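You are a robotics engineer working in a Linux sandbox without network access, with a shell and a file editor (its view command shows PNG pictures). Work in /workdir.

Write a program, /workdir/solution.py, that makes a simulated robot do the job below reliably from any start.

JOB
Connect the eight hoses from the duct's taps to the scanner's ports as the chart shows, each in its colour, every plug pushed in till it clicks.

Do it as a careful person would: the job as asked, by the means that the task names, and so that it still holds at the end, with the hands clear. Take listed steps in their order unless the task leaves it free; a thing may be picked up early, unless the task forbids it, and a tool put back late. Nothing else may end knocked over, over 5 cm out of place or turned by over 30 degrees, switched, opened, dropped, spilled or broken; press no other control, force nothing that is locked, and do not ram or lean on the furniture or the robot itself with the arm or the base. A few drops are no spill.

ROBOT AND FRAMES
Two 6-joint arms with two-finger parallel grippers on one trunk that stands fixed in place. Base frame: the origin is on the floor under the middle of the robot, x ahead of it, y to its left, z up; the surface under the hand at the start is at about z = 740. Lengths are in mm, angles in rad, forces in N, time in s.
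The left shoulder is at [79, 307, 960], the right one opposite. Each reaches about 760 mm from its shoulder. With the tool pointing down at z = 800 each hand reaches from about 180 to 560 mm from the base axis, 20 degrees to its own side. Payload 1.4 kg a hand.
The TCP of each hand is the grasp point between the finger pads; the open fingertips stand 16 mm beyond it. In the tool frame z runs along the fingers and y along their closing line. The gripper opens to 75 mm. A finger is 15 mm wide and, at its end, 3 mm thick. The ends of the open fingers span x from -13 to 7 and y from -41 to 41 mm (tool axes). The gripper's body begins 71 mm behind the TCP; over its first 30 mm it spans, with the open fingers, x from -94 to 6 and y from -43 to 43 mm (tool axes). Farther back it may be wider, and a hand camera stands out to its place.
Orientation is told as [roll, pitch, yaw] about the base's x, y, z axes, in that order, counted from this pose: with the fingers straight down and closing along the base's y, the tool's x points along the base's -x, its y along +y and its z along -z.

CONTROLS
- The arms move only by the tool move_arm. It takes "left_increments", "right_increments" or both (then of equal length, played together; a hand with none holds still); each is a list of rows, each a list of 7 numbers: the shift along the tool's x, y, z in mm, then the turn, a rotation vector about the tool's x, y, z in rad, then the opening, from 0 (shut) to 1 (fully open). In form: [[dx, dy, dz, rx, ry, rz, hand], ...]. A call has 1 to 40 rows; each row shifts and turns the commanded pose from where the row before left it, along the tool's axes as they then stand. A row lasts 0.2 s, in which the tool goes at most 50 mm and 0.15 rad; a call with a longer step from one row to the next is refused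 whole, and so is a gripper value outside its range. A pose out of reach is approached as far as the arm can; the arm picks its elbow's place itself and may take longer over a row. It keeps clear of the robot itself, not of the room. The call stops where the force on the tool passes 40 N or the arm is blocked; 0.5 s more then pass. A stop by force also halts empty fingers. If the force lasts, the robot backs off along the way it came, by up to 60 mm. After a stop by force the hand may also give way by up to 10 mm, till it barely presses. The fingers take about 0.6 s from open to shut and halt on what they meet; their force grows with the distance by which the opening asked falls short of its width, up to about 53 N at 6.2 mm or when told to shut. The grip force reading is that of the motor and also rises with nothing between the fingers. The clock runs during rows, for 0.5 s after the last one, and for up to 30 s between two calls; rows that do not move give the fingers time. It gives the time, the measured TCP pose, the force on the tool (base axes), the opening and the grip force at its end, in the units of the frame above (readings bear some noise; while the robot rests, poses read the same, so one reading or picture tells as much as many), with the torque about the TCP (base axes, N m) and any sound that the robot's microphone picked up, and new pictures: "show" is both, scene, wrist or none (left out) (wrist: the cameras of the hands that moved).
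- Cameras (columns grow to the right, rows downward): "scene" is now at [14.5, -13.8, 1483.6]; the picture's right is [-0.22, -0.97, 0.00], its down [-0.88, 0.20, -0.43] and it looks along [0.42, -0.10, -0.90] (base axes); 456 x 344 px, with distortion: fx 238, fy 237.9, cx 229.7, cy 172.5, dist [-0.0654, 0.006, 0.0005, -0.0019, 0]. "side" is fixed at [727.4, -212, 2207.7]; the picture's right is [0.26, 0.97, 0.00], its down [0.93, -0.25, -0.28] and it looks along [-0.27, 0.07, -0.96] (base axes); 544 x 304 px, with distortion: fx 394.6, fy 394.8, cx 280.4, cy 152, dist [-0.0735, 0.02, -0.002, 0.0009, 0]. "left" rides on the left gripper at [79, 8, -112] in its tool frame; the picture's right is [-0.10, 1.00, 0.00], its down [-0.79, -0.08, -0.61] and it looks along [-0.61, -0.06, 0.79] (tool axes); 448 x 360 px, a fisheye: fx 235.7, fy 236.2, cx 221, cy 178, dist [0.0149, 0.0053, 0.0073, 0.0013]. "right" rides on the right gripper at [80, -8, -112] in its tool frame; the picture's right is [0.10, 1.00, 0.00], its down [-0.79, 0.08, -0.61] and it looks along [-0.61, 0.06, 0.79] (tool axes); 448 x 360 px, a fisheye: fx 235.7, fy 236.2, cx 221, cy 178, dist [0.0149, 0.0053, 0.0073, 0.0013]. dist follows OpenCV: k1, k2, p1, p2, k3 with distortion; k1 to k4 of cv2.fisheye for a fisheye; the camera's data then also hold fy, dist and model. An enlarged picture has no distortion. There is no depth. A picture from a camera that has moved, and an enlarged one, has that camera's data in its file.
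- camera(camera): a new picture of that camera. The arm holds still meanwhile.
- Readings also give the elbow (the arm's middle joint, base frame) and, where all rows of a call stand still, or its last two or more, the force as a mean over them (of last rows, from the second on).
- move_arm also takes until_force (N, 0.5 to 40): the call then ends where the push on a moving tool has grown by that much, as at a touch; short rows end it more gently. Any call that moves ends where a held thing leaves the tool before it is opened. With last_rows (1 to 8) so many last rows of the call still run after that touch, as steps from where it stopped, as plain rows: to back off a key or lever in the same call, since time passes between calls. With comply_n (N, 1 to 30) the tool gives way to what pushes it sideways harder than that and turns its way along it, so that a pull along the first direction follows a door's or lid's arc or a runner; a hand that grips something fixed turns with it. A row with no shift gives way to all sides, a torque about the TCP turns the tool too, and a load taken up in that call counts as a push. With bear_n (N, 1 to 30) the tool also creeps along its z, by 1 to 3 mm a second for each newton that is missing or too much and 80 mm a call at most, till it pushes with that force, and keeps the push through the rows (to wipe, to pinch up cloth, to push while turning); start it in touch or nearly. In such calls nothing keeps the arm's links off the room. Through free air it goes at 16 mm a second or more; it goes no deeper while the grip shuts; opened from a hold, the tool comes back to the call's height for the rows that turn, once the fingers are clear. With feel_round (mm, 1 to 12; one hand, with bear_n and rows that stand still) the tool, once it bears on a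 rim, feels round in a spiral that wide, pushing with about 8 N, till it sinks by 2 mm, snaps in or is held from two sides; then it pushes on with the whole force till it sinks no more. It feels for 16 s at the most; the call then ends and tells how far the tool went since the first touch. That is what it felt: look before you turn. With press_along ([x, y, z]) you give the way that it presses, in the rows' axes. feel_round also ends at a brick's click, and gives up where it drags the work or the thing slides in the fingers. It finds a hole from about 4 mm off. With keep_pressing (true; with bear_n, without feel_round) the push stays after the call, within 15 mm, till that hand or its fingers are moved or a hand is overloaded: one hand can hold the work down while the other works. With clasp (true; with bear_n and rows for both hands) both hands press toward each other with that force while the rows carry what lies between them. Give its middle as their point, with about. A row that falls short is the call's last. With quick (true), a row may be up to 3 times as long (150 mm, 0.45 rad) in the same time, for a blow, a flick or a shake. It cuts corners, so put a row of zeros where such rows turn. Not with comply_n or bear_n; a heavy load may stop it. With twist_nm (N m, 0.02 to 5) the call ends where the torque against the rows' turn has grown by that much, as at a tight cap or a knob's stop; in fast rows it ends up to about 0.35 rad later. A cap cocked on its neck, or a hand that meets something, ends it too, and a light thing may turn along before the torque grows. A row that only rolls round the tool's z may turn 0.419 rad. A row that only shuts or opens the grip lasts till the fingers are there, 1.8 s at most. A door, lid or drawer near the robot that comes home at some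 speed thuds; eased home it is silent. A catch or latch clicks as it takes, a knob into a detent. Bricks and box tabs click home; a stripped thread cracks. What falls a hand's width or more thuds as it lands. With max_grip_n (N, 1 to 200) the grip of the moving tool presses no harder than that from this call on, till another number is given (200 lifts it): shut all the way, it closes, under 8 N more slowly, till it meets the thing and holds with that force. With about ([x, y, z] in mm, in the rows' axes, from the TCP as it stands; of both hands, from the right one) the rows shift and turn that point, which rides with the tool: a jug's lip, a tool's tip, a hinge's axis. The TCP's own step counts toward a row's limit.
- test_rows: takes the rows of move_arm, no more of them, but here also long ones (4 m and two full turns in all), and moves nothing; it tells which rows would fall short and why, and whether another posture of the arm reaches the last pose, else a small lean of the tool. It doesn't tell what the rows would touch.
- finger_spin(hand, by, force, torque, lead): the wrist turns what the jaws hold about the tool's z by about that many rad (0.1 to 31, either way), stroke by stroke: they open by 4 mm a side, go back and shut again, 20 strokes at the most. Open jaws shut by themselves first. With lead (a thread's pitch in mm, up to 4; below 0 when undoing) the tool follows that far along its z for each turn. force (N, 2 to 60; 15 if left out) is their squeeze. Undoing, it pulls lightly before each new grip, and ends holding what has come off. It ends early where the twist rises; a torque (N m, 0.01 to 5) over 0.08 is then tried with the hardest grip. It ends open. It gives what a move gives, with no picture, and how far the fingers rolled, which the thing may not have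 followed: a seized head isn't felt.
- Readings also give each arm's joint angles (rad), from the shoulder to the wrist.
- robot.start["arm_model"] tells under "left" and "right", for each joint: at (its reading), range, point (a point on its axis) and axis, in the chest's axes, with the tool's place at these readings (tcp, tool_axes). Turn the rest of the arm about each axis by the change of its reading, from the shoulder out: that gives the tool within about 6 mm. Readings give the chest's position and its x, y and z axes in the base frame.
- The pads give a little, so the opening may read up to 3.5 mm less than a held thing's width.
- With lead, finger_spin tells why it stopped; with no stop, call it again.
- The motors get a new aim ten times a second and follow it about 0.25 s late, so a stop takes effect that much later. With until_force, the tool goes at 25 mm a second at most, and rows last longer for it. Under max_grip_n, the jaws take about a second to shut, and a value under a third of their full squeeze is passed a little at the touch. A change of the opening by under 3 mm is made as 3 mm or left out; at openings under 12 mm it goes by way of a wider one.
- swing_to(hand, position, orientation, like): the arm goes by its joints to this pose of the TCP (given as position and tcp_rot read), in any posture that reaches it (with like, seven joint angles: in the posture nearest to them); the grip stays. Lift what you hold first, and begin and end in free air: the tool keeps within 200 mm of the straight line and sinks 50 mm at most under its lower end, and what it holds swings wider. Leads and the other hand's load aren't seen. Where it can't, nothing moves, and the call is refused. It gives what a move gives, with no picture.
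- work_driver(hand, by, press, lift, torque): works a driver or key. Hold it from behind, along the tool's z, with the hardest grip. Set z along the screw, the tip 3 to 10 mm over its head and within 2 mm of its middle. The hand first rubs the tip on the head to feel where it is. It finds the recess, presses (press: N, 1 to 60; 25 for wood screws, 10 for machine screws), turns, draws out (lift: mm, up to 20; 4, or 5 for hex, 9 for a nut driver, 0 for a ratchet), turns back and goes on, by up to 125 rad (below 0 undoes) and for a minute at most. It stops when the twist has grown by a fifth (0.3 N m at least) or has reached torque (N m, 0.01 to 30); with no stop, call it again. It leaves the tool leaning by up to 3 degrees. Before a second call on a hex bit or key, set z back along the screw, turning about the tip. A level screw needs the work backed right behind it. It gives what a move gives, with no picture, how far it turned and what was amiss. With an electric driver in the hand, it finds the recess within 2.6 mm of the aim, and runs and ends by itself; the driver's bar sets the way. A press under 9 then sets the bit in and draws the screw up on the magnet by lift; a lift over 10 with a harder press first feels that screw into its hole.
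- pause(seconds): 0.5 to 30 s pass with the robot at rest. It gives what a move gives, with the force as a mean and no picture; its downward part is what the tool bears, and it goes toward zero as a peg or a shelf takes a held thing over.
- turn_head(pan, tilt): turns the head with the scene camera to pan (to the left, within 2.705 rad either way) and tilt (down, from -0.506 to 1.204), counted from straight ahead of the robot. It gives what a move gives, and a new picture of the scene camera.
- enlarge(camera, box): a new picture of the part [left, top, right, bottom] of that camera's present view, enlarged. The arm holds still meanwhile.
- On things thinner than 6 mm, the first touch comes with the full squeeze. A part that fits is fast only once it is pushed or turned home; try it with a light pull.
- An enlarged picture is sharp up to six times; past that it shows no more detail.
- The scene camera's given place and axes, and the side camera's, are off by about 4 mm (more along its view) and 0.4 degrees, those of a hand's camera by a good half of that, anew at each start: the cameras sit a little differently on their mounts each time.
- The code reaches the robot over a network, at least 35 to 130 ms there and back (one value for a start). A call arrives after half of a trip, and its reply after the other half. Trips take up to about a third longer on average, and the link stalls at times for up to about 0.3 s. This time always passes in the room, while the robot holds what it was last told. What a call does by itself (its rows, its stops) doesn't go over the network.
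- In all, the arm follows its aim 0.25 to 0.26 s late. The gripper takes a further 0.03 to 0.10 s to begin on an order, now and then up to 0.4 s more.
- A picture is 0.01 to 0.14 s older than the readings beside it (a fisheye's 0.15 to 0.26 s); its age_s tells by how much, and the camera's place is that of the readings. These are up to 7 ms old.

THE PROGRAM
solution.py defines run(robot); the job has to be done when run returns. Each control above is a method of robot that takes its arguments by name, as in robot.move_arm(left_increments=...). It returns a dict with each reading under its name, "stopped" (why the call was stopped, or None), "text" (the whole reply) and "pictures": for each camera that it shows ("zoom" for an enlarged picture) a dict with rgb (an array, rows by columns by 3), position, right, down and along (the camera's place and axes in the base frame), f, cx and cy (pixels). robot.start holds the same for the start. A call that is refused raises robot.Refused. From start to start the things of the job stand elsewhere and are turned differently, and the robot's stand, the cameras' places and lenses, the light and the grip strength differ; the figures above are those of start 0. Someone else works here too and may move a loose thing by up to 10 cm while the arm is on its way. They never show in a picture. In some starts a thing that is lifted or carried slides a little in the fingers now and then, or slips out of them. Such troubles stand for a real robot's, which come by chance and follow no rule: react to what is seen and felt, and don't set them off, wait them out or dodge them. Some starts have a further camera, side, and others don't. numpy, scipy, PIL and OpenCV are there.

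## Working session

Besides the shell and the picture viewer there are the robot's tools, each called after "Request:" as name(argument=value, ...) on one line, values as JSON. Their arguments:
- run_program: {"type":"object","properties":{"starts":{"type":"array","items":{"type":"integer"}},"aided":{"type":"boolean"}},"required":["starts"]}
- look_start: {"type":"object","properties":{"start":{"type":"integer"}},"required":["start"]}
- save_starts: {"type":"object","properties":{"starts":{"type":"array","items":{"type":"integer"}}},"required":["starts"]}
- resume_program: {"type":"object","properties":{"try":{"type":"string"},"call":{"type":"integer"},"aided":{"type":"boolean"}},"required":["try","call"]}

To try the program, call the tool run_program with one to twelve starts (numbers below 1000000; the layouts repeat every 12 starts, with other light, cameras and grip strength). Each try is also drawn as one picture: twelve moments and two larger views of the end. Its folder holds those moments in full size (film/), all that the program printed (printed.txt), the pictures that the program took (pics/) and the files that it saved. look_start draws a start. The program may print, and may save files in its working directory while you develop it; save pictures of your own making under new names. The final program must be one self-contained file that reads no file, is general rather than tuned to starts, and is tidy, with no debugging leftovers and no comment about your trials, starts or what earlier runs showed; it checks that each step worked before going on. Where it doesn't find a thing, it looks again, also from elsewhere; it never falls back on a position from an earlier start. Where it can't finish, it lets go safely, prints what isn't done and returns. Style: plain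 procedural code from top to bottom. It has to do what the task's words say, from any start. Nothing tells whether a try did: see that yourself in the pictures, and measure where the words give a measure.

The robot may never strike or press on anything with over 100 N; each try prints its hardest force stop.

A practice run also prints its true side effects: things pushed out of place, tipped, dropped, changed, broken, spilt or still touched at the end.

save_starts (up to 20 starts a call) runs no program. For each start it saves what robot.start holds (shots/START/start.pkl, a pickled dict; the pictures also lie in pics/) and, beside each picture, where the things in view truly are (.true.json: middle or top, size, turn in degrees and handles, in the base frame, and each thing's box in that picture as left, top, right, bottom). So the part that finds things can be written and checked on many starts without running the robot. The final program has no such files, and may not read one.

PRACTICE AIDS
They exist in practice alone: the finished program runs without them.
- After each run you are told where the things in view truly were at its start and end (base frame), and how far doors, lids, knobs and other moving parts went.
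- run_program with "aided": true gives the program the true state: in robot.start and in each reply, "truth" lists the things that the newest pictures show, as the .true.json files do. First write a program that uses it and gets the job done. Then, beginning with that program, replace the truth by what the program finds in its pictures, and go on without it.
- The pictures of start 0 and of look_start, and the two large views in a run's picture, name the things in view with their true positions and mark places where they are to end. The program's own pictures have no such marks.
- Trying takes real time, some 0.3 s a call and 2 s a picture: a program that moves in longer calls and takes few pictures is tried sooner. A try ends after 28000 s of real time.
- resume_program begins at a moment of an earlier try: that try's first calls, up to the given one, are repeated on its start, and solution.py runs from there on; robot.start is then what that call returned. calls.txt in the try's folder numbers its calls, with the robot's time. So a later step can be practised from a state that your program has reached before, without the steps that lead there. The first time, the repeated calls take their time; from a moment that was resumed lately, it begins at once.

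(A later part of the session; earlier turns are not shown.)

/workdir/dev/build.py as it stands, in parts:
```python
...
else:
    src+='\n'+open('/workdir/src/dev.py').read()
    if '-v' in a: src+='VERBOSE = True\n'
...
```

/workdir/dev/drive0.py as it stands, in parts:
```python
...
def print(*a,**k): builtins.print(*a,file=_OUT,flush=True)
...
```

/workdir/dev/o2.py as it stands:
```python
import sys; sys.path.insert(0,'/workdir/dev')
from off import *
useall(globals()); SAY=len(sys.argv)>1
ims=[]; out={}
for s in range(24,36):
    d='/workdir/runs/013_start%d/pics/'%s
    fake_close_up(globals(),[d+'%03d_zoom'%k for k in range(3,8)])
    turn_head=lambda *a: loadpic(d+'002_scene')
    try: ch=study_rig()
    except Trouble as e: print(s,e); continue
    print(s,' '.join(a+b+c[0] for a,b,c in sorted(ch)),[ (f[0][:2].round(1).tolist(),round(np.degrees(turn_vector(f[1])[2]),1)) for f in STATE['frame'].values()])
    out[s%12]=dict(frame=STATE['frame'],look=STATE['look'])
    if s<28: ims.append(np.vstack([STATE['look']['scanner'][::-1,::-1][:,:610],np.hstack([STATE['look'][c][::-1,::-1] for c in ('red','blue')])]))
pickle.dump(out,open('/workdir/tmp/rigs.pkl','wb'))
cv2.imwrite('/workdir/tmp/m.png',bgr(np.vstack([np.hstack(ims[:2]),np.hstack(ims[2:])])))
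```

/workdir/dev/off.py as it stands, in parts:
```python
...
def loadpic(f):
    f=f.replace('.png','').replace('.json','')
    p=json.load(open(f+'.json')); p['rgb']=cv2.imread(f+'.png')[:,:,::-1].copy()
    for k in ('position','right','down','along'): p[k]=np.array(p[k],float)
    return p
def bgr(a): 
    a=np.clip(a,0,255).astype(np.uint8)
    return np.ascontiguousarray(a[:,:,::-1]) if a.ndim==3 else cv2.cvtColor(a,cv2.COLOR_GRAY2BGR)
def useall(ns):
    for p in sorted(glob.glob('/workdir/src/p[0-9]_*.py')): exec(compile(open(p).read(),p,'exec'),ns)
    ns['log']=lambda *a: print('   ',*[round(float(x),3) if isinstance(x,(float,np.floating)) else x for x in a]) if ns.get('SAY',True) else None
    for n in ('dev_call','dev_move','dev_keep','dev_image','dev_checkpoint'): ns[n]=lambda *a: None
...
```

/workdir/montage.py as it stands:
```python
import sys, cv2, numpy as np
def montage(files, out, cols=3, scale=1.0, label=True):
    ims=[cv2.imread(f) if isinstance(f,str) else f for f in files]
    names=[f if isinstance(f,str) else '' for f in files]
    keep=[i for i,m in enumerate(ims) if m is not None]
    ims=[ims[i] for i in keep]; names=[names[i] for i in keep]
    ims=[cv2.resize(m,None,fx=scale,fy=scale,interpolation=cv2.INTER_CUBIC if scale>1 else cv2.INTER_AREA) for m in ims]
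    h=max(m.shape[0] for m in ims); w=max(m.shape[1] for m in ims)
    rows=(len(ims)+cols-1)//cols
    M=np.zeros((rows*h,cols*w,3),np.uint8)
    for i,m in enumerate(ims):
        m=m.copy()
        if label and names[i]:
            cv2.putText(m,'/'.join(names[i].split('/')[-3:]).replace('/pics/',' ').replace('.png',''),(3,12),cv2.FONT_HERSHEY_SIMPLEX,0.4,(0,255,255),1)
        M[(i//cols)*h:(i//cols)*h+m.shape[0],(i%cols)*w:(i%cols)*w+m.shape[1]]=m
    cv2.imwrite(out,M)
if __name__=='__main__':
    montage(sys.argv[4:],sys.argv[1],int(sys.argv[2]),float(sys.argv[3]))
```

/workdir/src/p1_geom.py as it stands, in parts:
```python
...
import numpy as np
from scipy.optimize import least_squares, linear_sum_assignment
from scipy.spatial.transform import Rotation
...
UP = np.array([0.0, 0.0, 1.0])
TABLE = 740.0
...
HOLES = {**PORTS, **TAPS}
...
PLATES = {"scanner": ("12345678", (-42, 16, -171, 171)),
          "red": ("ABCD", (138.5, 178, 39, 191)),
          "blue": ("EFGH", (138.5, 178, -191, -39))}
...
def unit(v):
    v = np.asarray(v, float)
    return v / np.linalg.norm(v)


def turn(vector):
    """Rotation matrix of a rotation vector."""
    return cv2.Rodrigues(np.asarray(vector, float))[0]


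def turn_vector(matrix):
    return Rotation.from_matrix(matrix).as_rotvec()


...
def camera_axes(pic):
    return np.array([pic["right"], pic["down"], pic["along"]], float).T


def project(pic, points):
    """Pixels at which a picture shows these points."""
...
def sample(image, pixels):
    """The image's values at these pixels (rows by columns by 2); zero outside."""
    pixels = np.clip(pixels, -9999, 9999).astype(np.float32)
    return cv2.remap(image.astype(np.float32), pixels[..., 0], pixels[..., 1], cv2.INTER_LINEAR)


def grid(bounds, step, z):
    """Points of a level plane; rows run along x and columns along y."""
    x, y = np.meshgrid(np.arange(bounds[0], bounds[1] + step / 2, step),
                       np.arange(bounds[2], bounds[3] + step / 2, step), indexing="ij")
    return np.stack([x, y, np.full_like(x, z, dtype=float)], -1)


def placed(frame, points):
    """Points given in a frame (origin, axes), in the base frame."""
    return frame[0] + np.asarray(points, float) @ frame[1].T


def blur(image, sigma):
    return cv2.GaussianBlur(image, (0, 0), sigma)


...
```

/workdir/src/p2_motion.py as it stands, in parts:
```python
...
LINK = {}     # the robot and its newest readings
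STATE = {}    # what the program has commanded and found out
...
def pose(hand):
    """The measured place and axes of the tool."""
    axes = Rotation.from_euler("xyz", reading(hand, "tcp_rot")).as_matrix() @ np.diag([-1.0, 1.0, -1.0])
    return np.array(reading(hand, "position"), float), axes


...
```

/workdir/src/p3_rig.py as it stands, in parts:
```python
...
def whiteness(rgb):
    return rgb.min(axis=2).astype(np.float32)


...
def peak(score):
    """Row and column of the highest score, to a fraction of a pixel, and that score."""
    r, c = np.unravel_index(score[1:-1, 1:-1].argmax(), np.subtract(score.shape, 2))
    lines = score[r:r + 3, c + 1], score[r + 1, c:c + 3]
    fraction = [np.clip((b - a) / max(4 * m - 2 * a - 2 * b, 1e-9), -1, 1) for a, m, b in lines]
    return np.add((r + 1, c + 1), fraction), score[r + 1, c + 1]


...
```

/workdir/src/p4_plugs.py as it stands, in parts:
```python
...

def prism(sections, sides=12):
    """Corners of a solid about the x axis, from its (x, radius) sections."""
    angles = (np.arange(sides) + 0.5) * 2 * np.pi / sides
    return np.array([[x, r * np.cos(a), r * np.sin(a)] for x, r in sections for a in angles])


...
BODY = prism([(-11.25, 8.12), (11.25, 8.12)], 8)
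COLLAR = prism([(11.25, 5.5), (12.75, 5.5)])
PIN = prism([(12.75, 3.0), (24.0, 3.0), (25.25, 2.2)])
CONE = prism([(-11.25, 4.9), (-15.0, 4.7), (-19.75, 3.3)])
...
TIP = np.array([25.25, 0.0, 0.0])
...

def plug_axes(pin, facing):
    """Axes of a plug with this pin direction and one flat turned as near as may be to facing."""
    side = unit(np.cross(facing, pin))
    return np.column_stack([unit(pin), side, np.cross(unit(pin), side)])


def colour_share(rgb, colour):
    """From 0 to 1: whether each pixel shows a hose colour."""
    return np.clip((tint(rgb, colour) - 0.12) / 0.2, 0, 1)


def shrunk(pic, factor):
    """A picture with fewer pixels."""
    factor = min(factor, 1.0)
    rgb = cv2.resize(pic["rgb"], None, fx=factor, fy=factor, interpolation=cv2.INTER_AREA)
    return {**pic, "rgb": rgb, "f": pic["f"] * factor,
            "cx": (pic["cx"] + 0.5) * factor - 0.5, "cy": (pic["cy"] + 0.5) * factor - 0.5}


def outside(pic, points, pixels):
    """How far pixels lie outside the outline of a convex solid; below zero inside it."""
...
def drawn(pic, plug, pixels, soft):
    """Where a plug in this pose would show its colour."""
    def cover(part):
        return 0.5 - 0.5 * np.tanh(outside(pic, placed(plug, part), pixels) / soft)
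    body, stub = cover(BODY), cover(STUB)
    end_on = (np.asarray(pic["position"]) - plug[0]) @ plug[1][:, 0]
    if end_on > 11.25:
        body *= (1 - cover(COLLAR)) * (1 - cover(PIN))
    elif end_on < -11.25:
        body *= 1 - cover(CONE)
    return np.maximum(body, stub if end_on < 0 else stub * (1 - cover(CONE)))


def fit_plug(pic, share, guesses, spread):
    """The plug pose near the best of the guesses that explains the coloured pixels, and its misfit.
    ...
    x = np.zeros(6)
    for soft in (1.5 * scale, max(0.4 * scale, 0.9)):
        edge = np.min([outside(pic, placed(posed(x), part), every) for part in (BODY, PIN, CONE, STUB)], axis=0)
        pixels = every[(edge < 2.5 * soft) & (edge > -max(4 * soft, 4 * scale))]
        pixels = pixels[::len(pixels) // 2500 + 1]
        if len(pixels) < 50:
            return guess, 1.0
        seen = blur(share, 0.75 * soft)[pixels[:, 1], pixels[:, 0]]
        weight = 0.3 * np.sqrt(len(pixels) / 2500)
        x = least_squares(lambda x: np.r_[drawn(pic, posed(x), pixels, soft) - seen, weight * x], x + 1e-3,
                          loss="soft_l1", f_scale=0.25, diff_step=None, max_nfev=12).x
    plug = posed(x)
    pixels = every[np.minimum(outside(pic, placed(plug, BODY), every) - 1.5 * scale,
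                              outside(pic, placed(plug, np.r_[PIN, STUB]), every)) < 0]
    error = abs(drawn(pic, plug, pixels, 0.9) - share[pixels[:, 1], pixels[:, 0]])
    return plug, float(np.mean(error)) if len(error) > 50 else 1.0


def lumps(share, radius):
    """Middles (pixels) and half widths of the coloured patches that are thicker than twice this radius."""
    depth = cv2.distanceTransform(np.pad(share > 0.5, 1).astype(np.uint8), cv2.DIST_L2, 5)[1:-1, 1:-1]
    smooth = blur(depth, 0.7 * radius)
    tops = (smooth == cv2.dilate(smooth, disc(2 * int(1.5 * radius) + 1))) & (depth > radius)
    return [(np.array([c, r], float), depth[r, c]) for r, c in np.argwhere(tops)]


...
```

```bash
cd /workdir; cat > src/p5_plates.py <<'EOF'

# ---------------------------------------------------------------- seeing holes

def plate_of(name):
    return next(plate for plate, (names, _) in PLATES.items() if name in names)


def hole_frame(name):
    """A hole's place and the plate's axes, as the head camera saw them."""
    frame = STATE["frame"][plate_of(name)]
    return placed(frame, HOLES[name]), frame[1]


def hole_pattern(name, step):
    """Points of the plate around a hole, in the hole's frame, and how white the plate is there."""
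    x0, x1, y0, y1 = PLATES[plate_of(name)][1]
    points = grid((x0 + 0.5, x1 - 1, max(y0 + 1, HOLES[name][1] - 64), min(y1 - 1, HOLES[name][1] + 64)), step, 0)
    look = sample(blur(STATE["look"][plate_of(name)], 0.8 * step), 2 * (points[..., 1::-1] - (y0, x0)))
    return points - HOLES[name] * (1, 1, 0), look


def marks(white, valid, sigma):
    """Small bright and dark marks of a picture, with its shading taken out and a spread of 1."""
    valid = valid.astype(np.float32)
    fine, coarse = (blur(white * valid, s) / np.maximum(blur(valid, s), 1e-3) for s in (sigma, 4 * sigma + 3))
    relief = (fine - coarse) * valid
    return relief / max(np.sqrt(np.sum(relief**2) / max(valid.sum(), 1)), 1e-3)


def search_hole(pic, name, hole):
    """Frames near the expected one in which a hand camera's picture resembles the plate, the best first."""
    step, reach = 1.5, 18
    points, look = hole_pattern(name, step)
    pattern = marks(look, np.ones_like(look), 1.0)
    area = grid(np.r_[points[0, 0, 0], points[-1, -1, 0], points[0, 0, 1], points[-1, -1, 1]]
                + step * reach * np.array([-1, 1, -1, 1]), step, 0)
    white = blur(np.minimum(whiteness(pic["rgb"]) + 1, 200), 1.5)
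    found = []
    for *lean, rise in itertools.product((-6, -3, 0, 3, 6), (-6, -3, 0, 3, 6), (-4, 0, 4), (-7, 0, 7)):
        frame = hole[0] + UP * rise, turn(np.radians(lean)) @ hole[1]
        view = sample(white, project(pic, placed(frame, area)))
        relief = np.clip(marks(view, view > 0, 1.0), -2, 2.5)
        cell, score = peak(cv2.matchTemplate(relief, pattern, cv2.TM_CCOEFF_NORMED))
        found.append((score, (placed(frame, [*(cell - reach) * step, 0]), frame[1])))
    return [frame for _, frame in sorted(found, key=lambda item: -item[0])]


def fit_hole(pic, name, hole, plug, spread, sigmas):
    """The hole's frame that lays the plate's pattern best on a picture, and how well (1 is perfect).

    spread is how far the frame may stray: along the picture's axes (mm), then in its turn (degrees).
    """
    def posed(x):
        return hole[0] + camera_axes(pic) @ (x * spread)[:3], turn(np.radians(x * spread)[3:]) @ hole[1]

    def relief(x):
        return marks(sample(white, project(pic, placed(posed(x), points))), valid, 1.0)[valid]

    x, score = np.zeros(6), 0.0
    for sigma in sigmas:
        points, look = hole_pattern(name, sigma)
        white = blur(whiteness(pic["rgb"]), 0.5 * sigma + 0.3)
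        pixels = project(pic, placed(posed(x), points))
        valid = ((pixels > 6) & (pixels < np.subtract(white.shape[::-1], 7))).all(axis=2)
        for part in (BODY, PIN):
            valid &= outside(pic, placed(plug, part), pixels.reshape(-1, 2)).reshape(valid.shape) > 3
        if valid.mean() < 0.2:
            return hole, 0.0
        pattern = marks(look, valid, 1.0)[valid]
        weight = 0.02 * np.sqrt(valid.sum())
        x = solve(lambda x: np.r_[relief(x) - pattern, weight * x], x, 0.8)
        score = float(np.mean(relief(x) * pattern))
    return posed(x), score
EOF
python3 - <<'EOF'
s=open('/workdir/src/p1_geom.py').read()
s=s.replace('''def blur(image, sigma):''','''def solve(residuals, x, scale):
    """The parameters near x that make the residuals small; those well over scale count for little."""
    def slopes(x):
        here = residuals(x)
        return np.column_stack([(residuals(x + d) - here) / 0.02 for d in np.eye(len(x)) * 0.02])
    start = np.array(x, float)
    return start + least_squares(lambda d: residuals(start + d), 0 * start, lambda d: slopes(start + d),
                                 loss="soft_l1", f_scale=scale, max_nfev=14, xtol=1e-3, ftol=1e-4).x


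def blur(image, sigma):''')
open('/workdir/src/p1_geom.py','w').write(s)
s=open('/workdir/src/p4_plugs.py').read()
a=s.index('        x = least_squares('); b=s.index('    plug = posed(x)')
s=s[:a]+'        x = solve(lambda x: np.r_[drawn(pic, posed(x), pixels, soft) - seen, weight * x], x, 0.25)\n'+s[b:]
open('/workdir/src/p4_plugs.py','w').write(s)
EOF
ls runs/007_start0/pics | grep png | tr '\n' ' '; python3 montage.py tmp/m.png 4 0.7 $(ls runs/007_start0/pics/*zoom.png | head -8)
```

```text
000_left.png 000_right.png 000_scene.png 000_side.png 010_scene.png 012_left.png 013_zoom.png 014_right.png 015_zoom.png 016_zoom.png 018_zoom.png 019_zoom.png 020_scene.png 022_zoom.png 023_zoom.png 024_scene.png 027_zoom.png 028_zoom.png 029_scene.png 032_right.png 033_zoom.png 
```

View /workdir/tmp/m.png

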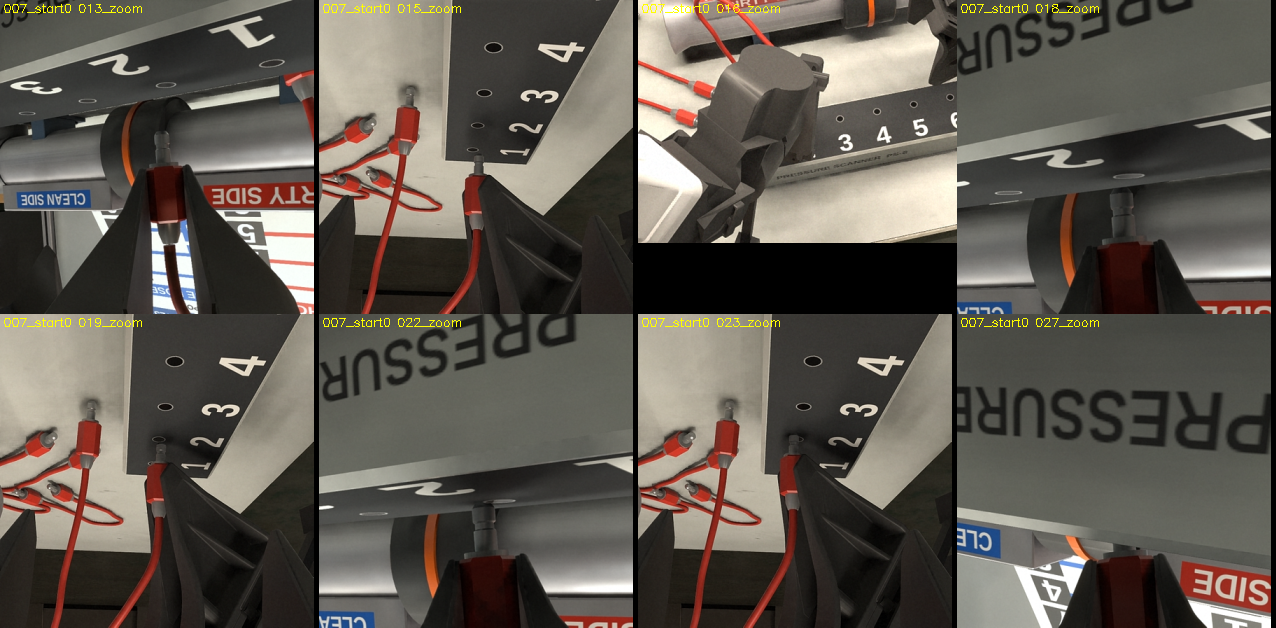

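```bash
cd /workdir; python3 dev/o2.py >/dev/null; cat >> src/dev.py <<'EOF'
def overlay(pic, plugs=(), hole=None, name=None, text=''):
    im = np.clip(pic['rgb'], 0, 255).astype(np.uint8); im = np.ascontiguousarray((255 * (im / 255.) ** 0.7).astype(np.uint8))
    for pl in plugs:
        for part in (BODY, COLLAR, PIN, CONE):
            u = project(pic, placed(pl, part)).astype(np.float32)
            cv2.polylines(im, [np.clip(cv2.convexHull(u) * 16, -1e6, 1e6).astype(np.int32)], True, (0, 255, 0), 1, cv2.LINE_8, 4)
    if hole is not None:
        for n in PLATES[plate_of(name)][0]:
            u = project(pic, placed(hole, prism([(0, 4.1)], 16)[:, [1, 2, 0]] + HOLES[n] - HOLES[name]))
            if abs(u).max() < 2000: cv2.polylines(im, [(u * 16).astype(np.int32)], True, (255, 255, 0), 1, cv2.LINE_8, 4)
    cv2.putText(im, text, (4, im.shape[0] - 6), 0, 0.6, (255, 0, 255), 2)
    return im
EOF
cat >> dev/off.py <<'EOF'
def devtools(ns):
    s=open('/workdir/src/dev.py').read(); exec(s[s.index('def overlay'):],ns)
EOF
cat > dev/o5.py <<'EOF'
import sys,time; sys.path.insert(0,'/workdir/dev')
from off import *
useall(globals()); devtools(globals()); STATE.update(pickle.load(open('/workdir/tmp/rigs.pkl','rb'))[0])
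st=pickle.load(open('/workdir/shots/0/start.pkl','rb')) if os.path.exists('/workdir/shots/0/start.pkl') else None
LINK['readings']=st; p,R=pose('left'); c=st['pictures']['left']; place,mount=R.T@(c['position']-p),R.T@camera_axes(c)
SIGHT=unit([-79,0,112]); ims=[]; hole=None
for f in ('007_start0/pics/013','007_start0/pics/018','007_start0/pics/022','010_start0/pics/023','010_start0/pics/027'):
    pic=loadpic('/workdir/runs/'+f+'_zoom'); R=camera_axes(pic)@mount.T; p=pic['position']-R@place
    t=time.time(); small=shrunk(pic,5*150/pic['f'])
    g=[(p+R@[-4+.82*a,0,12+.57*a],R@plug_axes([.82,0,.57],SIGHT)) for a in (0,-4,4)]
    plug,e=fit_plug(small,colour_share(small['rgb'],'red'),g,[4,4,5,3,8,4]); t1=time.time()
    if hole is None:
        H=search_hole(pic,'2',hole_frame('2')); t2=time.time()
        F=[fit_hole(pic,'2',h,plug,[8,8,8,5,5,5],(2.5,1.2)) for h in H[:3]]; print([round(s,2) for _,s in F],t2-t1,[h[0] for h,_ in F]); hole=max(F,key=lambda x:x[1])[0]
    hole,s=fit_hole(pic,'2',hole,plug,[3,3,2,1,1,1],(2.5,1.2,0.6))
    a=R.T@plug[1][:,0]; tip=hole[1].T@(placed(plug,TIP)-hole[0])
    print(f,'in hand',R.T@(plug[0]-p),'theta %.1f side %.1f e %.2f'%(np.degrees(np.arctan2(a[0],a[2])),np.degrees(a[1]),e),'hole',hole[0],np.degrees(turn_vector(hole[1])),'s %.2f'%s,'tip',tip,'axis',hole[1].T@plug[1][:,0],'t %.1f %.1f'%(t1-t,time.time()-t1))
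    ims.append(bgr(overlay(pic,[plug],hole,'2')))
cv2.imwrite('/workdir/tmp/m.png',np.hstack(ims[:4]))
EOF
python3 dev/o5.py; grep -h "true\|^\[" runs/010_start0/printed.txt | head -8 | cut -c1-200; grep -h "plug" runs/007_start0/printed.txt | head -12 | cut -c1-200
```

```text
[0.97, 0.98, 0.97] 0.296100378036499 [array([394.98, -37.93, 778.97]), array([395.22, -38.17, 778.86]), array([394.78, -37.74, 779.06])]
007_start0/pics/013 in hand [-12.5    3.14  16.6 ] theta 45.5 side 2.1 e 0.10 hole [395.44 -38.43 778.8 ] [ 2.54  0.09 -2.12] s 0.98 tip [11.91 -8.55 20.63] axis [ 0.18 -0.09 -0.98] t 0.5 0.7
007_start0/pics/018 in hand [-12.28   3.02  15.7 ] theta 39.7 side -0.5 e 0.03 hole [394.53 -38.12 777.47] [ 2.76  0.31 -2.02] s 0.93 tip [ 13.08 -10.23   6.34] axis [ 0.24 -0.18 -0.95] t 0.4 0.4
007_start0/pics/022 in hand [-14.37   2.85  19.  ] theta 36.0 side -1.6 e 0.05 hole [396.02 -39.59 776.77] [ 2.76  0.39 -2.98] s 0.89 tip [ 20.05 -15.76   4.14] axis [ 0.31 -0.23 -0.92] t 0.5 0.3
010_start0/pics/023 in hand [-10.84   3.01  16.57] theta 40.8 side 1.9 e 0.03 hole [391.29 -38.22 779.15] [ 2.93  0.67 -0.83] s 0.89 tip [ 16.2  -11.65   3.88] axis [ 0.27 -0.15 -0.95] t 0.4 0.3
010_start0/pics/027 in hand [-10.11   3.2   15.01] theta 38.7 side 0.6 e 0.03 hole [392.   -35.03 778.22] [ 2.91  0.49 -0.79] s 0.88 tip [ 17.59 -18.09   7.86] axis [ 0.3  -0.2  -0.93] t 0.2 0.3
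```

View /workdir/tmp/m.png

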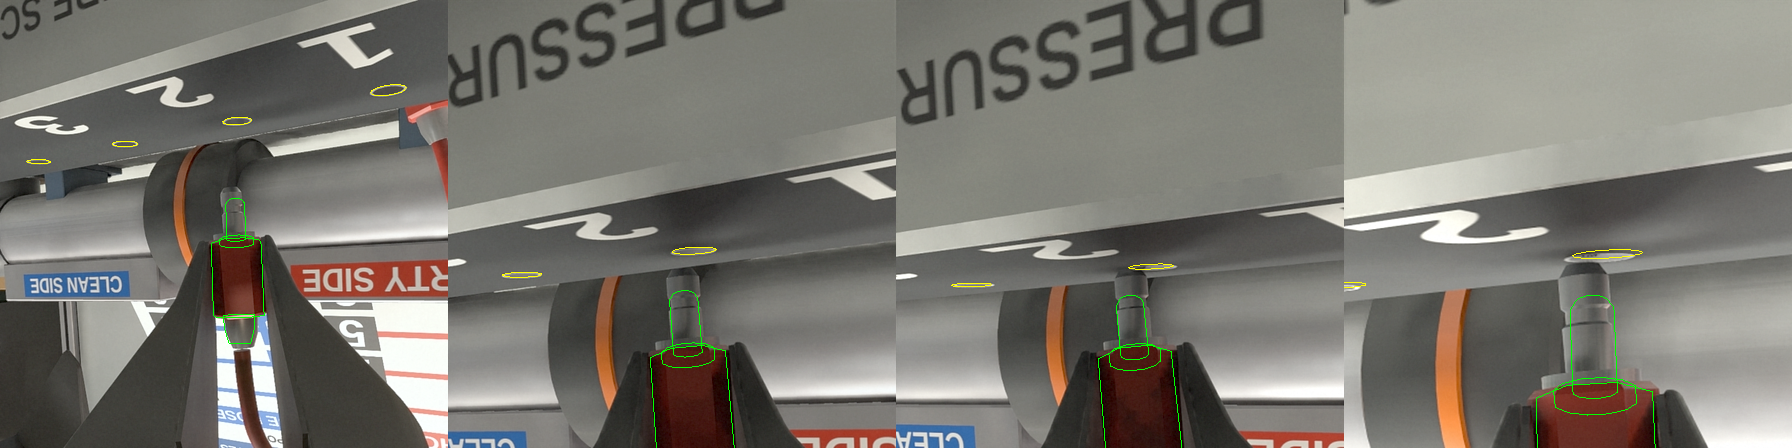

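```bash
cd /workdir; cat > dev/o6.py <<'EOF'
import sys,time; sys.path.insert(0,'/workdir/dev')
from off import *
useall(globals()); ims=[]
for f,(x,y,s) in (('009_start0/pics/008',(90,10,300)),('007_start0/pics/013',(140,175,190)),('010_start0/pics/027',(130,250,198))):
    pic=loadpic('/workdir/runs/'+f+'_zoom'); a=pic['rgb'][y:y+s*(5 if '008' in f else 4)//4,x:x+s]
    print(f,pic['f'],a[a.shape[0]*(1 if '008' in f else 2)//(2 if '008' in f else 3)+(45 if '027' in f else -20),40:170:5].tolist() if '027' in f else '')
    ims.append(cv2.resize(bgr(255*(a/255.)**.55),(int(600*a.shape[1]/a.shape[0]),600),interpolation=cv2.INTER_CUBIC))
cv2.imwrite('/workdir/tmp/m.png',np.hstack(ims))
EOF
python3 dev/o6.py
```

```text
009_start0/pics/008 1021.3 
007_start0/pics/013 511.9 
010_start0/pics/027 1220.2 [[27, 26, 24], [30, 28, 25], [36, 34, 31], [37, 26, 24], [5, 1, 0], [22, 5, 4], [32, 5, 4], [42, 8, 6], [47, 7, 4], [64, 21, 14], [63, 19, 15], [63, 21, 17], [63, 21, 16], [61, 21, 16], [61, 21, 16], [60, 20, 14], [62, 22, 16], [64, 22, 16], [67, 23, 17], [67, 21, 15], [67, 21, 14], [69, 20, 15], [68, 21, 14], [83, 21, 12], [83, 19, 11], [53, 11, 6]]
```

View /workdir/tmp/m.png

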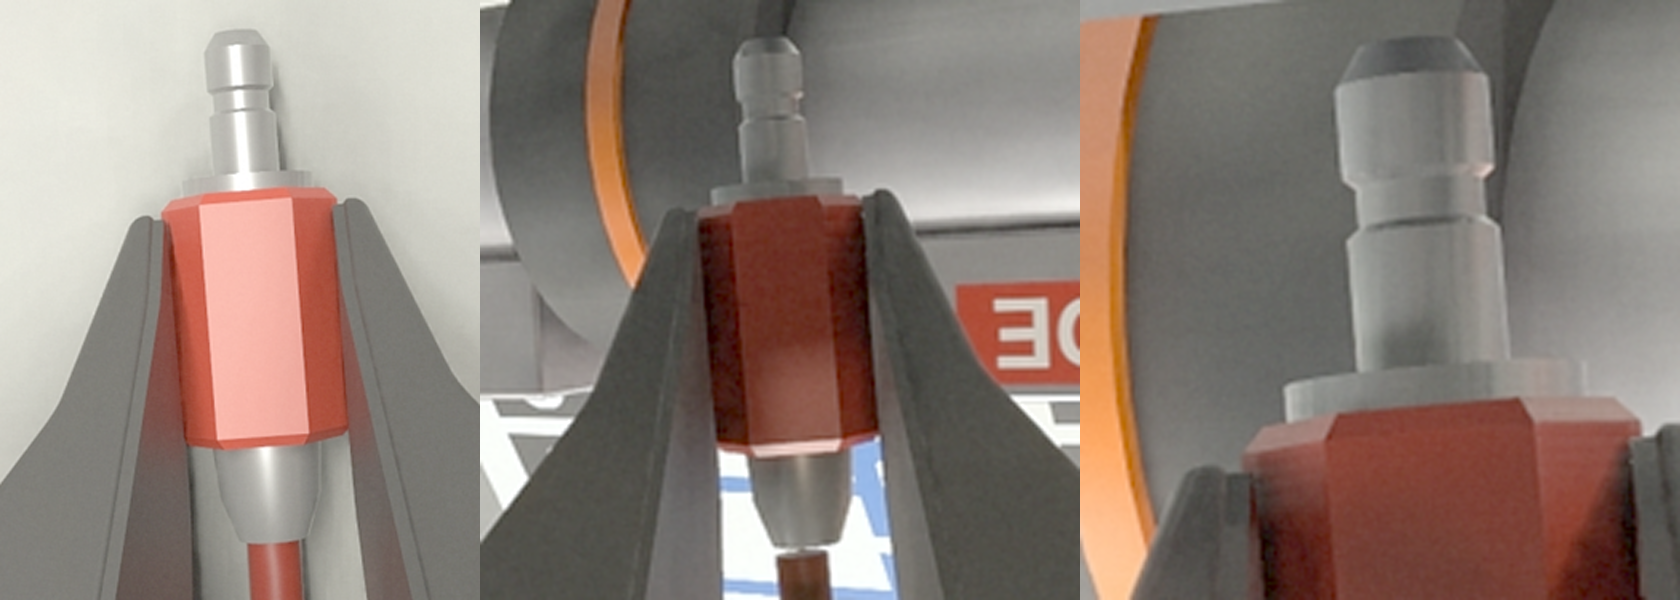

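```bash
cd /workdir; cat > dev/o6.py <<'EOF'
import sys,time; sys.path.insert(0,'/workdir/dev')
from off import *
useall(globals()); ims=[]
for f,(x,y,s) in (('007_start0/pics/015',(10,140,90)),('007_start0/pics/019',(10,140,90)),('010_start0/pics/028',(0,20,170)),('010_start0/pics/028',(170,80,240))):
    pic=loadpic('/workdir/runs/'+f+'_zoom'); a=pic['rgb'][y:y+s,x:x+s]
    ims.append(cv2.resize(bgr(255*(a/255.)**.8),(400,400),interpolation=cv2.INTER_CUBIC))
cv2.imwrite('/workdir/tmp/m.png',np.hstack(ims))
EOF
python3 dev/o6.py; grep -A12 -m1 '"red hose plug"' shots/0/pics/000_scene.true.json 2>/dev/null| tr -d '\n ' | cut -c1-400; python3 -c "
import json,glob
t=json.load(open(glob.glob('/workdir/shots/0/**/*scene.true.json',recursive=True)[0]))
t=t if isinstance(t,list) else list(t.values())[0]
for x in t[:3]: print(x)"
```

```text
{"time_s":0.0,"things":[{"name":"redtesthose","centre":[361.0,207.0,744.0],"corners":[[395.0,260.0,742.0],[364.0,271.0,742.0],[319.0,138.0,747.0],[360.0,127.0,747.0]],"top_z":747.0,"box":[122,183,167,200]},{"name":"redhoseplug","centre":[313.0,116.0,747.0],"size":[16.0,14.0,45.0],"yaw":165.0,"tilt":90,"foot_top_z":[740.0,754.0],"box":[164,197,179,202]},{"name":"redhoseplug","centre":[354.0,104.0,7Traceback (most recent call last):
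  File "<string>", line 5, in <module>
    for x in t[:3]: print(x)
             ~^^^^
TypeError: 'float' object is not subscriptable
```

View /workdir/tmp/m.png

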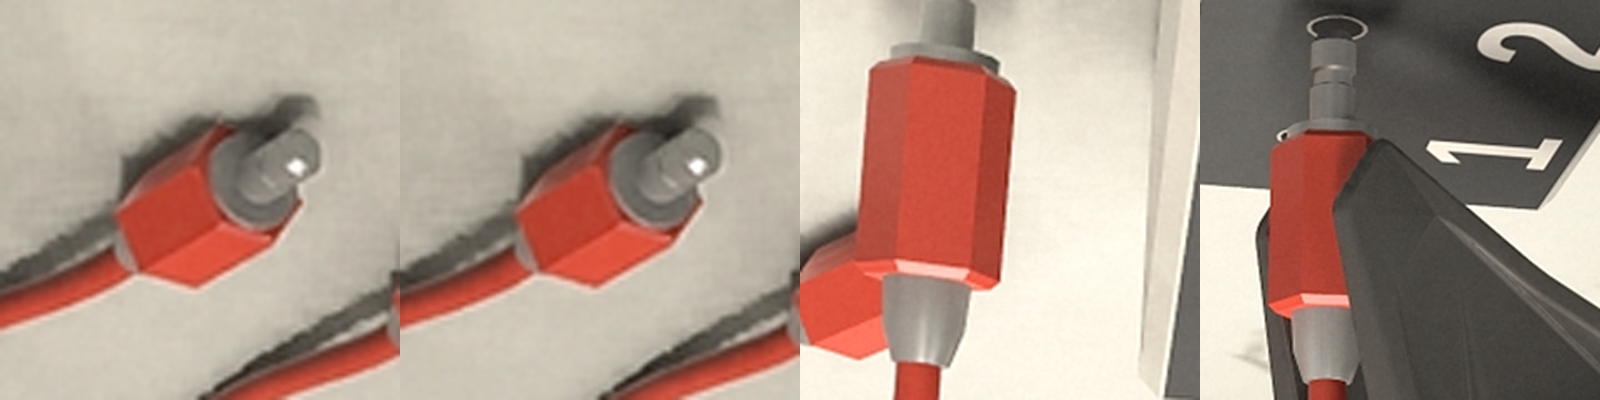

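```bash
cd /workdir; python3 - <<'EOF'
s=open('/workdir/src/p4_plugs.py').read()
a=s.index('def prism('); b=s.index('def plug_axes(')
s=s[:a]+'''def around(x, radius, degrees):
    return np.array([x, radius * np.cos(np.radians(degrees)), radius * np.sin(np.radians(degrees))])


def prism(sections, sides=12):
    """Corners of a solid about the x axis, from its (x, radius) sections."""
    return np.array([around(x, radius, 360 * k / sides) for x, radius in sections for k in range(sides)])


# A plug in its own frame: origin in the middle of the coloured six-sided body, x toward the pin, a flat facing z.
BODY = prism([(-11.0, 7.0), (-10.0, 8.0), (10.0, 8.0), (11.0, 7.0)], 6)
COLLAR = prism([(11.0, 5.8), (12.5, 5.8)])
PIN = prism([(12.5, 3.0), (23.6, 3.0), (25.0, 2.1)])
CONE = prism([(-11.0, 4.5), (-14.0, 4.5), (-20.0, 3.0)])
STUB = prism([(-20.0, 2.25), (-28.0, 2.25)])
TIP = np.array([25.0, 0.0, 0.0])
LYING = TABLE + 7.0


'''+s[b:]
s=s.replace('end_on > 11.25','end_on > 11').replace('end_on < -11.25','end_on < -11')
s=s.replace('''def lumps(''','''def plug_edges(pic, plug):
    """Short pieces of the edges that a camera sees of a plug between the fingers: their ends in the plug's frame."""
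    eye = (pic["position"] - plug[0]) @ plug[1]
    front = np.degrees(np.arctan2(eye[2], eye[1]))
    pieces = []
    for (x0, r0), (x1, r1) in (((13, 3), (15.2, 3)), ((15.2, 3), (17.4, 3)), ((20.6, 3), (23.3, 3)),
                               ((11.4, 5.8), (12.3, 5.8)), ((-11.7, 4.5), (-13.6, 4.5)), ((-15, 4.25), (-19, 3.25))):
        pieces += [(around(x0, r0, front + side), around(x1, r1, front + side)) for side in (-88, 88)]
    for x, radius in ((25, 2.1), (23.6, 3), (12.5, 5.8), (-20, 3)):
        pieces += [(around(x, radius, front + a), around(x, radius, front + a + 40)) for a in (-60, -20, 20)]
    for corner in range(0, 360, 60):
        if np.cos(np.radians(corner - front)) > 0.65:
            pieces += [(around(x, 8, corner), around(x + 4.5, 8, corner)) for x in (-9, -4.5, 0, 4.5)]
        if np.cos(np.radians(corner + 30 - front)) > 0.3:
            for x, radius in ((-11, 7), (-10, 8), (10, 8), (11, 7)):
                marks_along = np.linspace(around(x, radius, corner), around(x, radius, corner + 60), 9)
                pieces += [(marks_along[1], marks_along[4]), (marks_along[4], marks_along[7])]
    return np.array(pieces)


def refine_plug(pic, plug, spread):
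    """Lays a plug's edges on those of the picture; returns the pose and the share of edges that were met."""
    scale = pic["f"] / np.linalg.norm(plug[0] - pic["position"])
    image = blur(np.sqrt(np.maximum(pic["rgb"], 0).astype(np.float32) + 4), 0.7)

    def posed(x):
        return plug[0] + camera_axes(pic) @ (x * spread)[:3], plug[1] @ turn(np.radians(x * spread)[3:])

    x = np.zeros(6)
    for reach in (0.8, 0.6, 0.4, 0.3, 0.25):
        pieces = plug_edges(pic, posed(x))
        ends = project(pic, placed(posed(x), pieces))
        along = ends[:, 1] - ends[:, 0]
        normals = along[:, ::-1] * (1, -1) / np.linalg.norm(along, axis=1)[:, None]
        offsets = np.linspace(-2, 2, 61) * reach * scale
        lines = ends[:, 0, None] + normals[:, None] * offsets[:, None]
        profiles = np.mean([sample(image, lines + s * along[:, None]) for s in np.linspace(0, 1, 9)], axis=0)
        slopes = np.linalg.norm(np.gradient(blur(profiles, 0.01), offsets, axis=1), axis=2)
        crest = (slopes >= np.roll(slopes, 1, 1)) & (slopes >= np.roll(slopes, -1, 1))
        best = (crest * np.sqrt(slopes) * np.exp(-0.5 * (offsets / (reach * scale))**2)).argmax(1)
        weights = np.minimum(slopes[np.arange(len(best)), best] / 0.25, 1)
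        targets = ends.mean(1) + normals * offsets[best, None]

        def gaps(x):
            return ((project(pic, placed(posed(x), pieces.mean(1))) - targets) * normals).sum(1) / scale

        x = solve(lambda x: np.r_[weights * gaps(x), 0.08 * x], x, 0.15 * reach)
    STATE["edges"] = pieces, gaps(x), weights, targets, normals  # DEV
    return posed(x), float(np.mean((abs(gaps(x)) < 0.15) & (weights > 0.3)))


def lumps(''').replace("blur(profiles, 0.01)","profiles")
open('/workdir/src/p4_plugs.py','w').write(s)
EOF
cat > dev/o7.py <<'EOF'
import sys,time; sys.path.insert(0,'/workdir/dev')
from off import *
useall(globals()); devtools(globals())
st=pickle.load(open('/workdir/shots/0/start.pkl','rb'))
LINK['readings']=st; p,R=pose('left'); c=st['pictures']['left']; place,mount=R.T@(c['position']-p),R.T@camera_axes(c)
SIGHT=unit([-79,0,112]); ims=[]
for f in ('009_start0/pics/008','007_start0/pics/013','007_start0/pics/018','010_start0/pics/027'):
    pic=loadpic('/workdir/runs/'+f+'_zoom'); R=camera_axes(pic)@mount.T; p=pic['position']-R@place
    t=time.time(); small=shrunk(pic,4*150/pic['f'])
    g=[(p+R@[-4+.82*a,0,12+.57*a],R@plug_axes([.82,0,.57],SIGHT)) for a in (0,-4,4)]
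    plug,e=fit_plug(small,colour_share(small['rgb'],'red'),g,[4,4,.5,.1,1,2]); t1=time.time()
    def say(plug):
        a=R.T@plug[1][:,0]; return str(R.T@(plug[0]-p))+' theta %.1f side %.1f'%(np.degrees(np.arctan2(a[0],a[2])),np.degrees(a[1]))
    print(f,say(plug),'%.2f'%e); plug,q=refine_plug(pic,plug,[2,2,5,8,6,3]); print('     ',say(plug),'%.2f'%q,'t %.2f'%(time.time()-t1))
    pieces,gaps,w,targets,normals=STATE['edges']; u=project(pic,plug[0]+plug[1][:,0]*2.5); h=26*pic['f']/145; k=300/h
    M=np.array([[k,0,150-k*u[0]],[0,k,300-k*u[1]]]); im=cv2.warpAffine(bgr(255*(pic['rgb']/255.)**.55),M,(300,600),flags=cv2.INTER_CUBIC)
    for e2,t2,ww in zip(project(pic,placed(plug,pieces))*k+M[:,2],targets*k+M[:,2],w):
        cv2.line(im,*[tuple((v*16).astype(int)) for v in e2],(0,255,0),1,cv2.LINE_AA,4); cv2.circle(im,tuple((t2*16).astype(int)),24,(255,0,0) if ww>.3 else (0,255,255),-1,8,4)
    ims.append(im)
cv2.imwrite('/workdir/tmp/m.png',cv2.resize(np.hstack(ims),None,fx=1.25,fy=1.25))
EOF
python3 dev/o7.py
```

```text
009_start0/pics/008 [-3.29  3.25  6.4 ] theta 51.4 side -0.4 0.19
      [-3.36  3.63  7.35] theta 57.2 side 0.2 0.98 t 0.03
007_start0/pics/013 [-8.15  3.34 11.56] theta 54.7 side 0.5 0.11
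      [-5.94  3.37  7.89] theta 48.9 side -0.4 0.88 t 0.04
007_start0/pics/018 [-14.66   2.76  21.94] theta 48.8 side -0.1 0.03
      [-14.82   1.98  22.46] theta 37.5 side 1.6 0.62 t 0.04
010_start0/pics/027 [-12.79   2.91  21.86] theta 47.7 side 0.2 0.03
      [-4.41  3.49  7.65] theta 32.8 side -1.3 0.48 t 0.03
```

View /workdir/tmp/m.png

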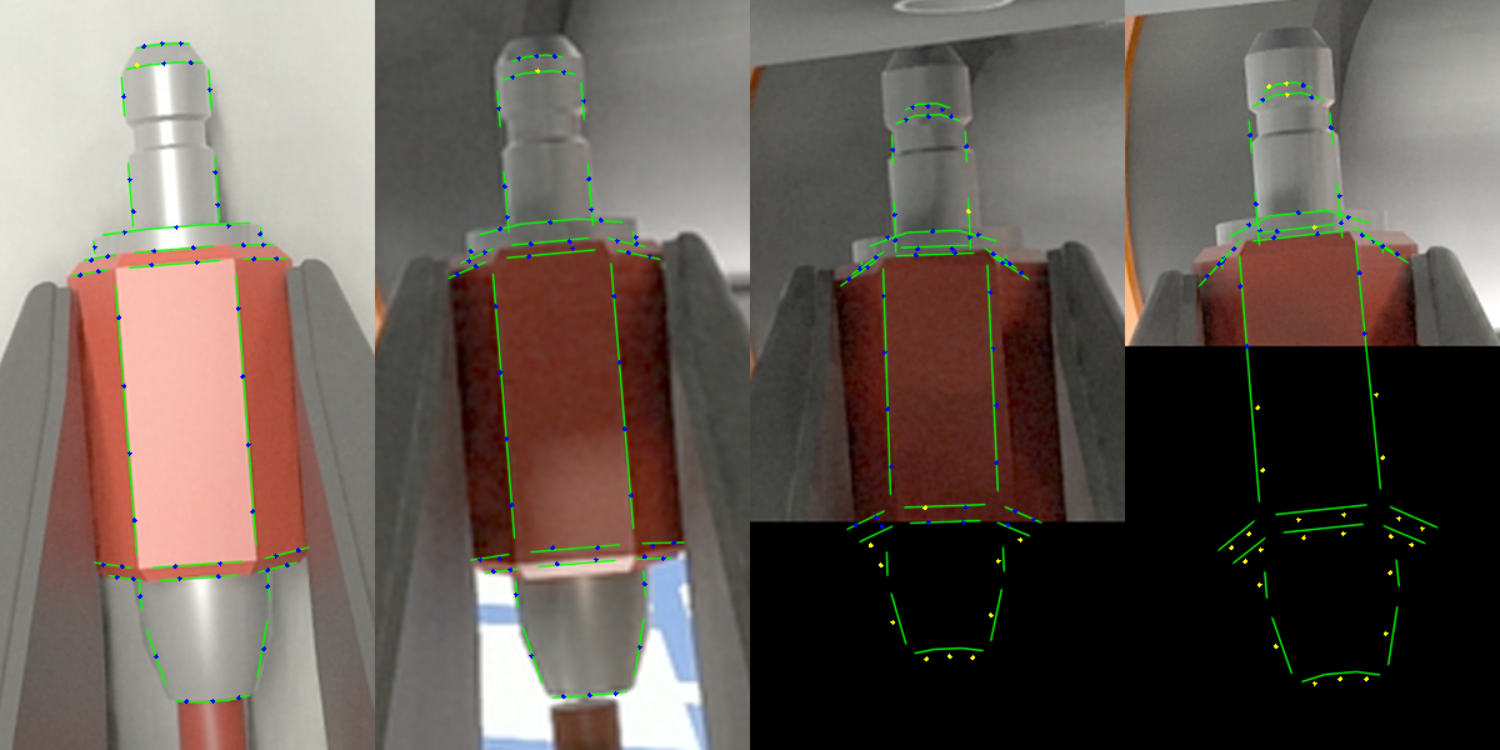

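```bash
cd /workdir; python3 - <<'EOF'
s=open('/workdir/src/p1_geom.py').read()
a=s.index('def solve('); b=s.index('def blur(')
s=s[:a]+'''def solve(residuals, x, scale, pull, rounds=10):
    """Gauss-Newton from x. Residuals well over scale count for little; pull draws x toward zero."""
    for _ in range(rounds):
        here = residuals(x)
        slopes = np.array([(residuals(x + d) - here) / 0.02 for d in np.eye(len(x)) * 0.02])
        weighted = slopes / (1 + (here / scale)**2) / len(here)
        step = np.linalg.solve(weighted @ slopes.T + pull**2 * np.eye(len(x)), weighted @ here + pull**2 * x)
        x = x - step / max(abs(step).max(), 1)
        if abs(step).max() < 0.01:
            break
    return x


'''+s[b:]
s=s.replace('import least_squares, linear','import linear')
open('/workdir/src/p1_geom.py','w').write(s)
s=open('/workdir/src/p4_plugs.py').read()
s=s.replace('''        weight = 0.3 * np.sqrt(len(pixels) / 2500)
        x = solve(lambda x: np.r_[drawn(pic, posed(x), pixels, soft) - seen, weight * x], x, 0.25)
''','''        x = solve(lambda x: drawn(pic, posed(x), pixels, soft) - seen, x, 0.4, 0.02)
''')
s=s.replace('x = solve(lambda x: np.r_[weights * gaps(x), 0.08 * x], x, 0.15 * reach)','x = solve(lambda x: weights * gaps(x), x, 0.35 * reach, 0.015, rounds=4)')
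s=s.replace('float(np.mean((abs(gaps(x)) < 0.15) & (weights > 0.3)))','float(np.mean(weights * np.exp(-0.5 * (gaps(x) / 0.12)**2)))')
s=s.replace("best] / 0.25, 1)","best] * scale / 2, 1)").replace("and the share of edges that were met","and how well they meet (0 to 1)")
open('/workdir/src/p4_plugs.py','w').write(s)
s=open('/workdir/src/p5_plates.py').read()
s=s.replace('''        weight = 0.02 * np.sqrt(valid.sum())
        x = solve(lambda x: np.r_[relief(x) - pattern, weight * x], x, 0.8)
''','''        x = solve(lambda x: relief(x) - pattern, x, 1.2, 0.03, rounds=14)
''')
open('/workdir/src/p5_plates.py','w').write(s)
s=open('/workdir/dev/o7.py').read()
s=s.replace("[4,4,.5,.1,1,2]","[4,4,.1,.1,.1,2]").replace("plug,q=refine_plug(pic,plug,[2,2,5,8,6,3]);","""C=[refine_plug(pic,(plug[0]+sight*d+plug[1][:,0]*a,plug[1]@turn([r,0,0])),[2,2,5,8,6,3]) for sight in [unit(plug[0]-pic['position'])] for d in (-8,-4,0,4) for a in (-.7,.7) for r in (0,np.pi/6)]; print(np.round([c[1] for c in C],2)); plug,q=refine_plug(pic,max(C,key=lambda c:c[1])[0],[2,2,5,8,6,3]);""")
s=s.replace(",'007_start0/pics/018','010_start0/pics/027'",",'007_start0/pics/018'")
open('/workdir/dev/o7.py','w').write(s)
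EOF
python3 dev/o7.py; python3 dev/o4.py | head -4
```

```text
009_start0/pics/008 [-6.24  3.19 10.72] theta 55.2 side -0.1 0.22
[0.76 0.79 0.86 0.57 0.67 0.63 0.9  0.79 0.63 0.6  0.87 0.8  0.63 0.54 0.66 0.58]
      [-3.35  3.62  7.34] theta 57.3 side 0.2 0.90 t 0.32
007_start0/pics/013 [-7.13  3.5  10.12] theta 55.2 side 0.4 0.12
[0.86 0.8  0.72 0.61 0.78 0.76 0.71 0.66 0.77 0.72 0.88 0.81 0.8  0.68 0.88 0.63]
      [-4.02  3.44  5.71] theta 57.5 side -0.1 0.89 t 0.30
007_start0/pics/018 [-7.24  3.05 10.01] theta 55.2 side 0.9 0.07
[0.56 0.52 0.43 0.38 0.44 0.32 0.56 0.52 0.45 0.37 0.56 0.52 0.41 0.33 0.47 0.41]
      [-3.89  3.49  5.54] theta 57.8 side 0.0 0.56 t 0.34
24 red 10 3.2s (321 118 -106) (361 107 -107) (451 81 -127) (482 190 -64) (484 56 -128) (521 210 -62) (566 194 118) (574 173 -73) (597 142 -59) (634 172 -53)
24 blue 11 3.4s (306 -505 105) (347 -494 106) (389 -387 97) (423 -381 102) (526 -425 104) (537 -457 89) (538 -482 -82) (553 -425 70) (563 -555 -109) (579 -437 89) (621 -441 89)
25 red 8 2.3s (306 173 -88) (348 175 -89) (422 153 -104) (451 63 -73) (465 145 -75) (491 73 -74) (645 153 -108) (685 140 -109)
25 blue 8 2.3s (297 -421 90) (331 -420 95) (396 -403 63) (430 -422 63) (481 -450 87) (523 -452 88) (645 -437 101) (687 -429 101)
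```

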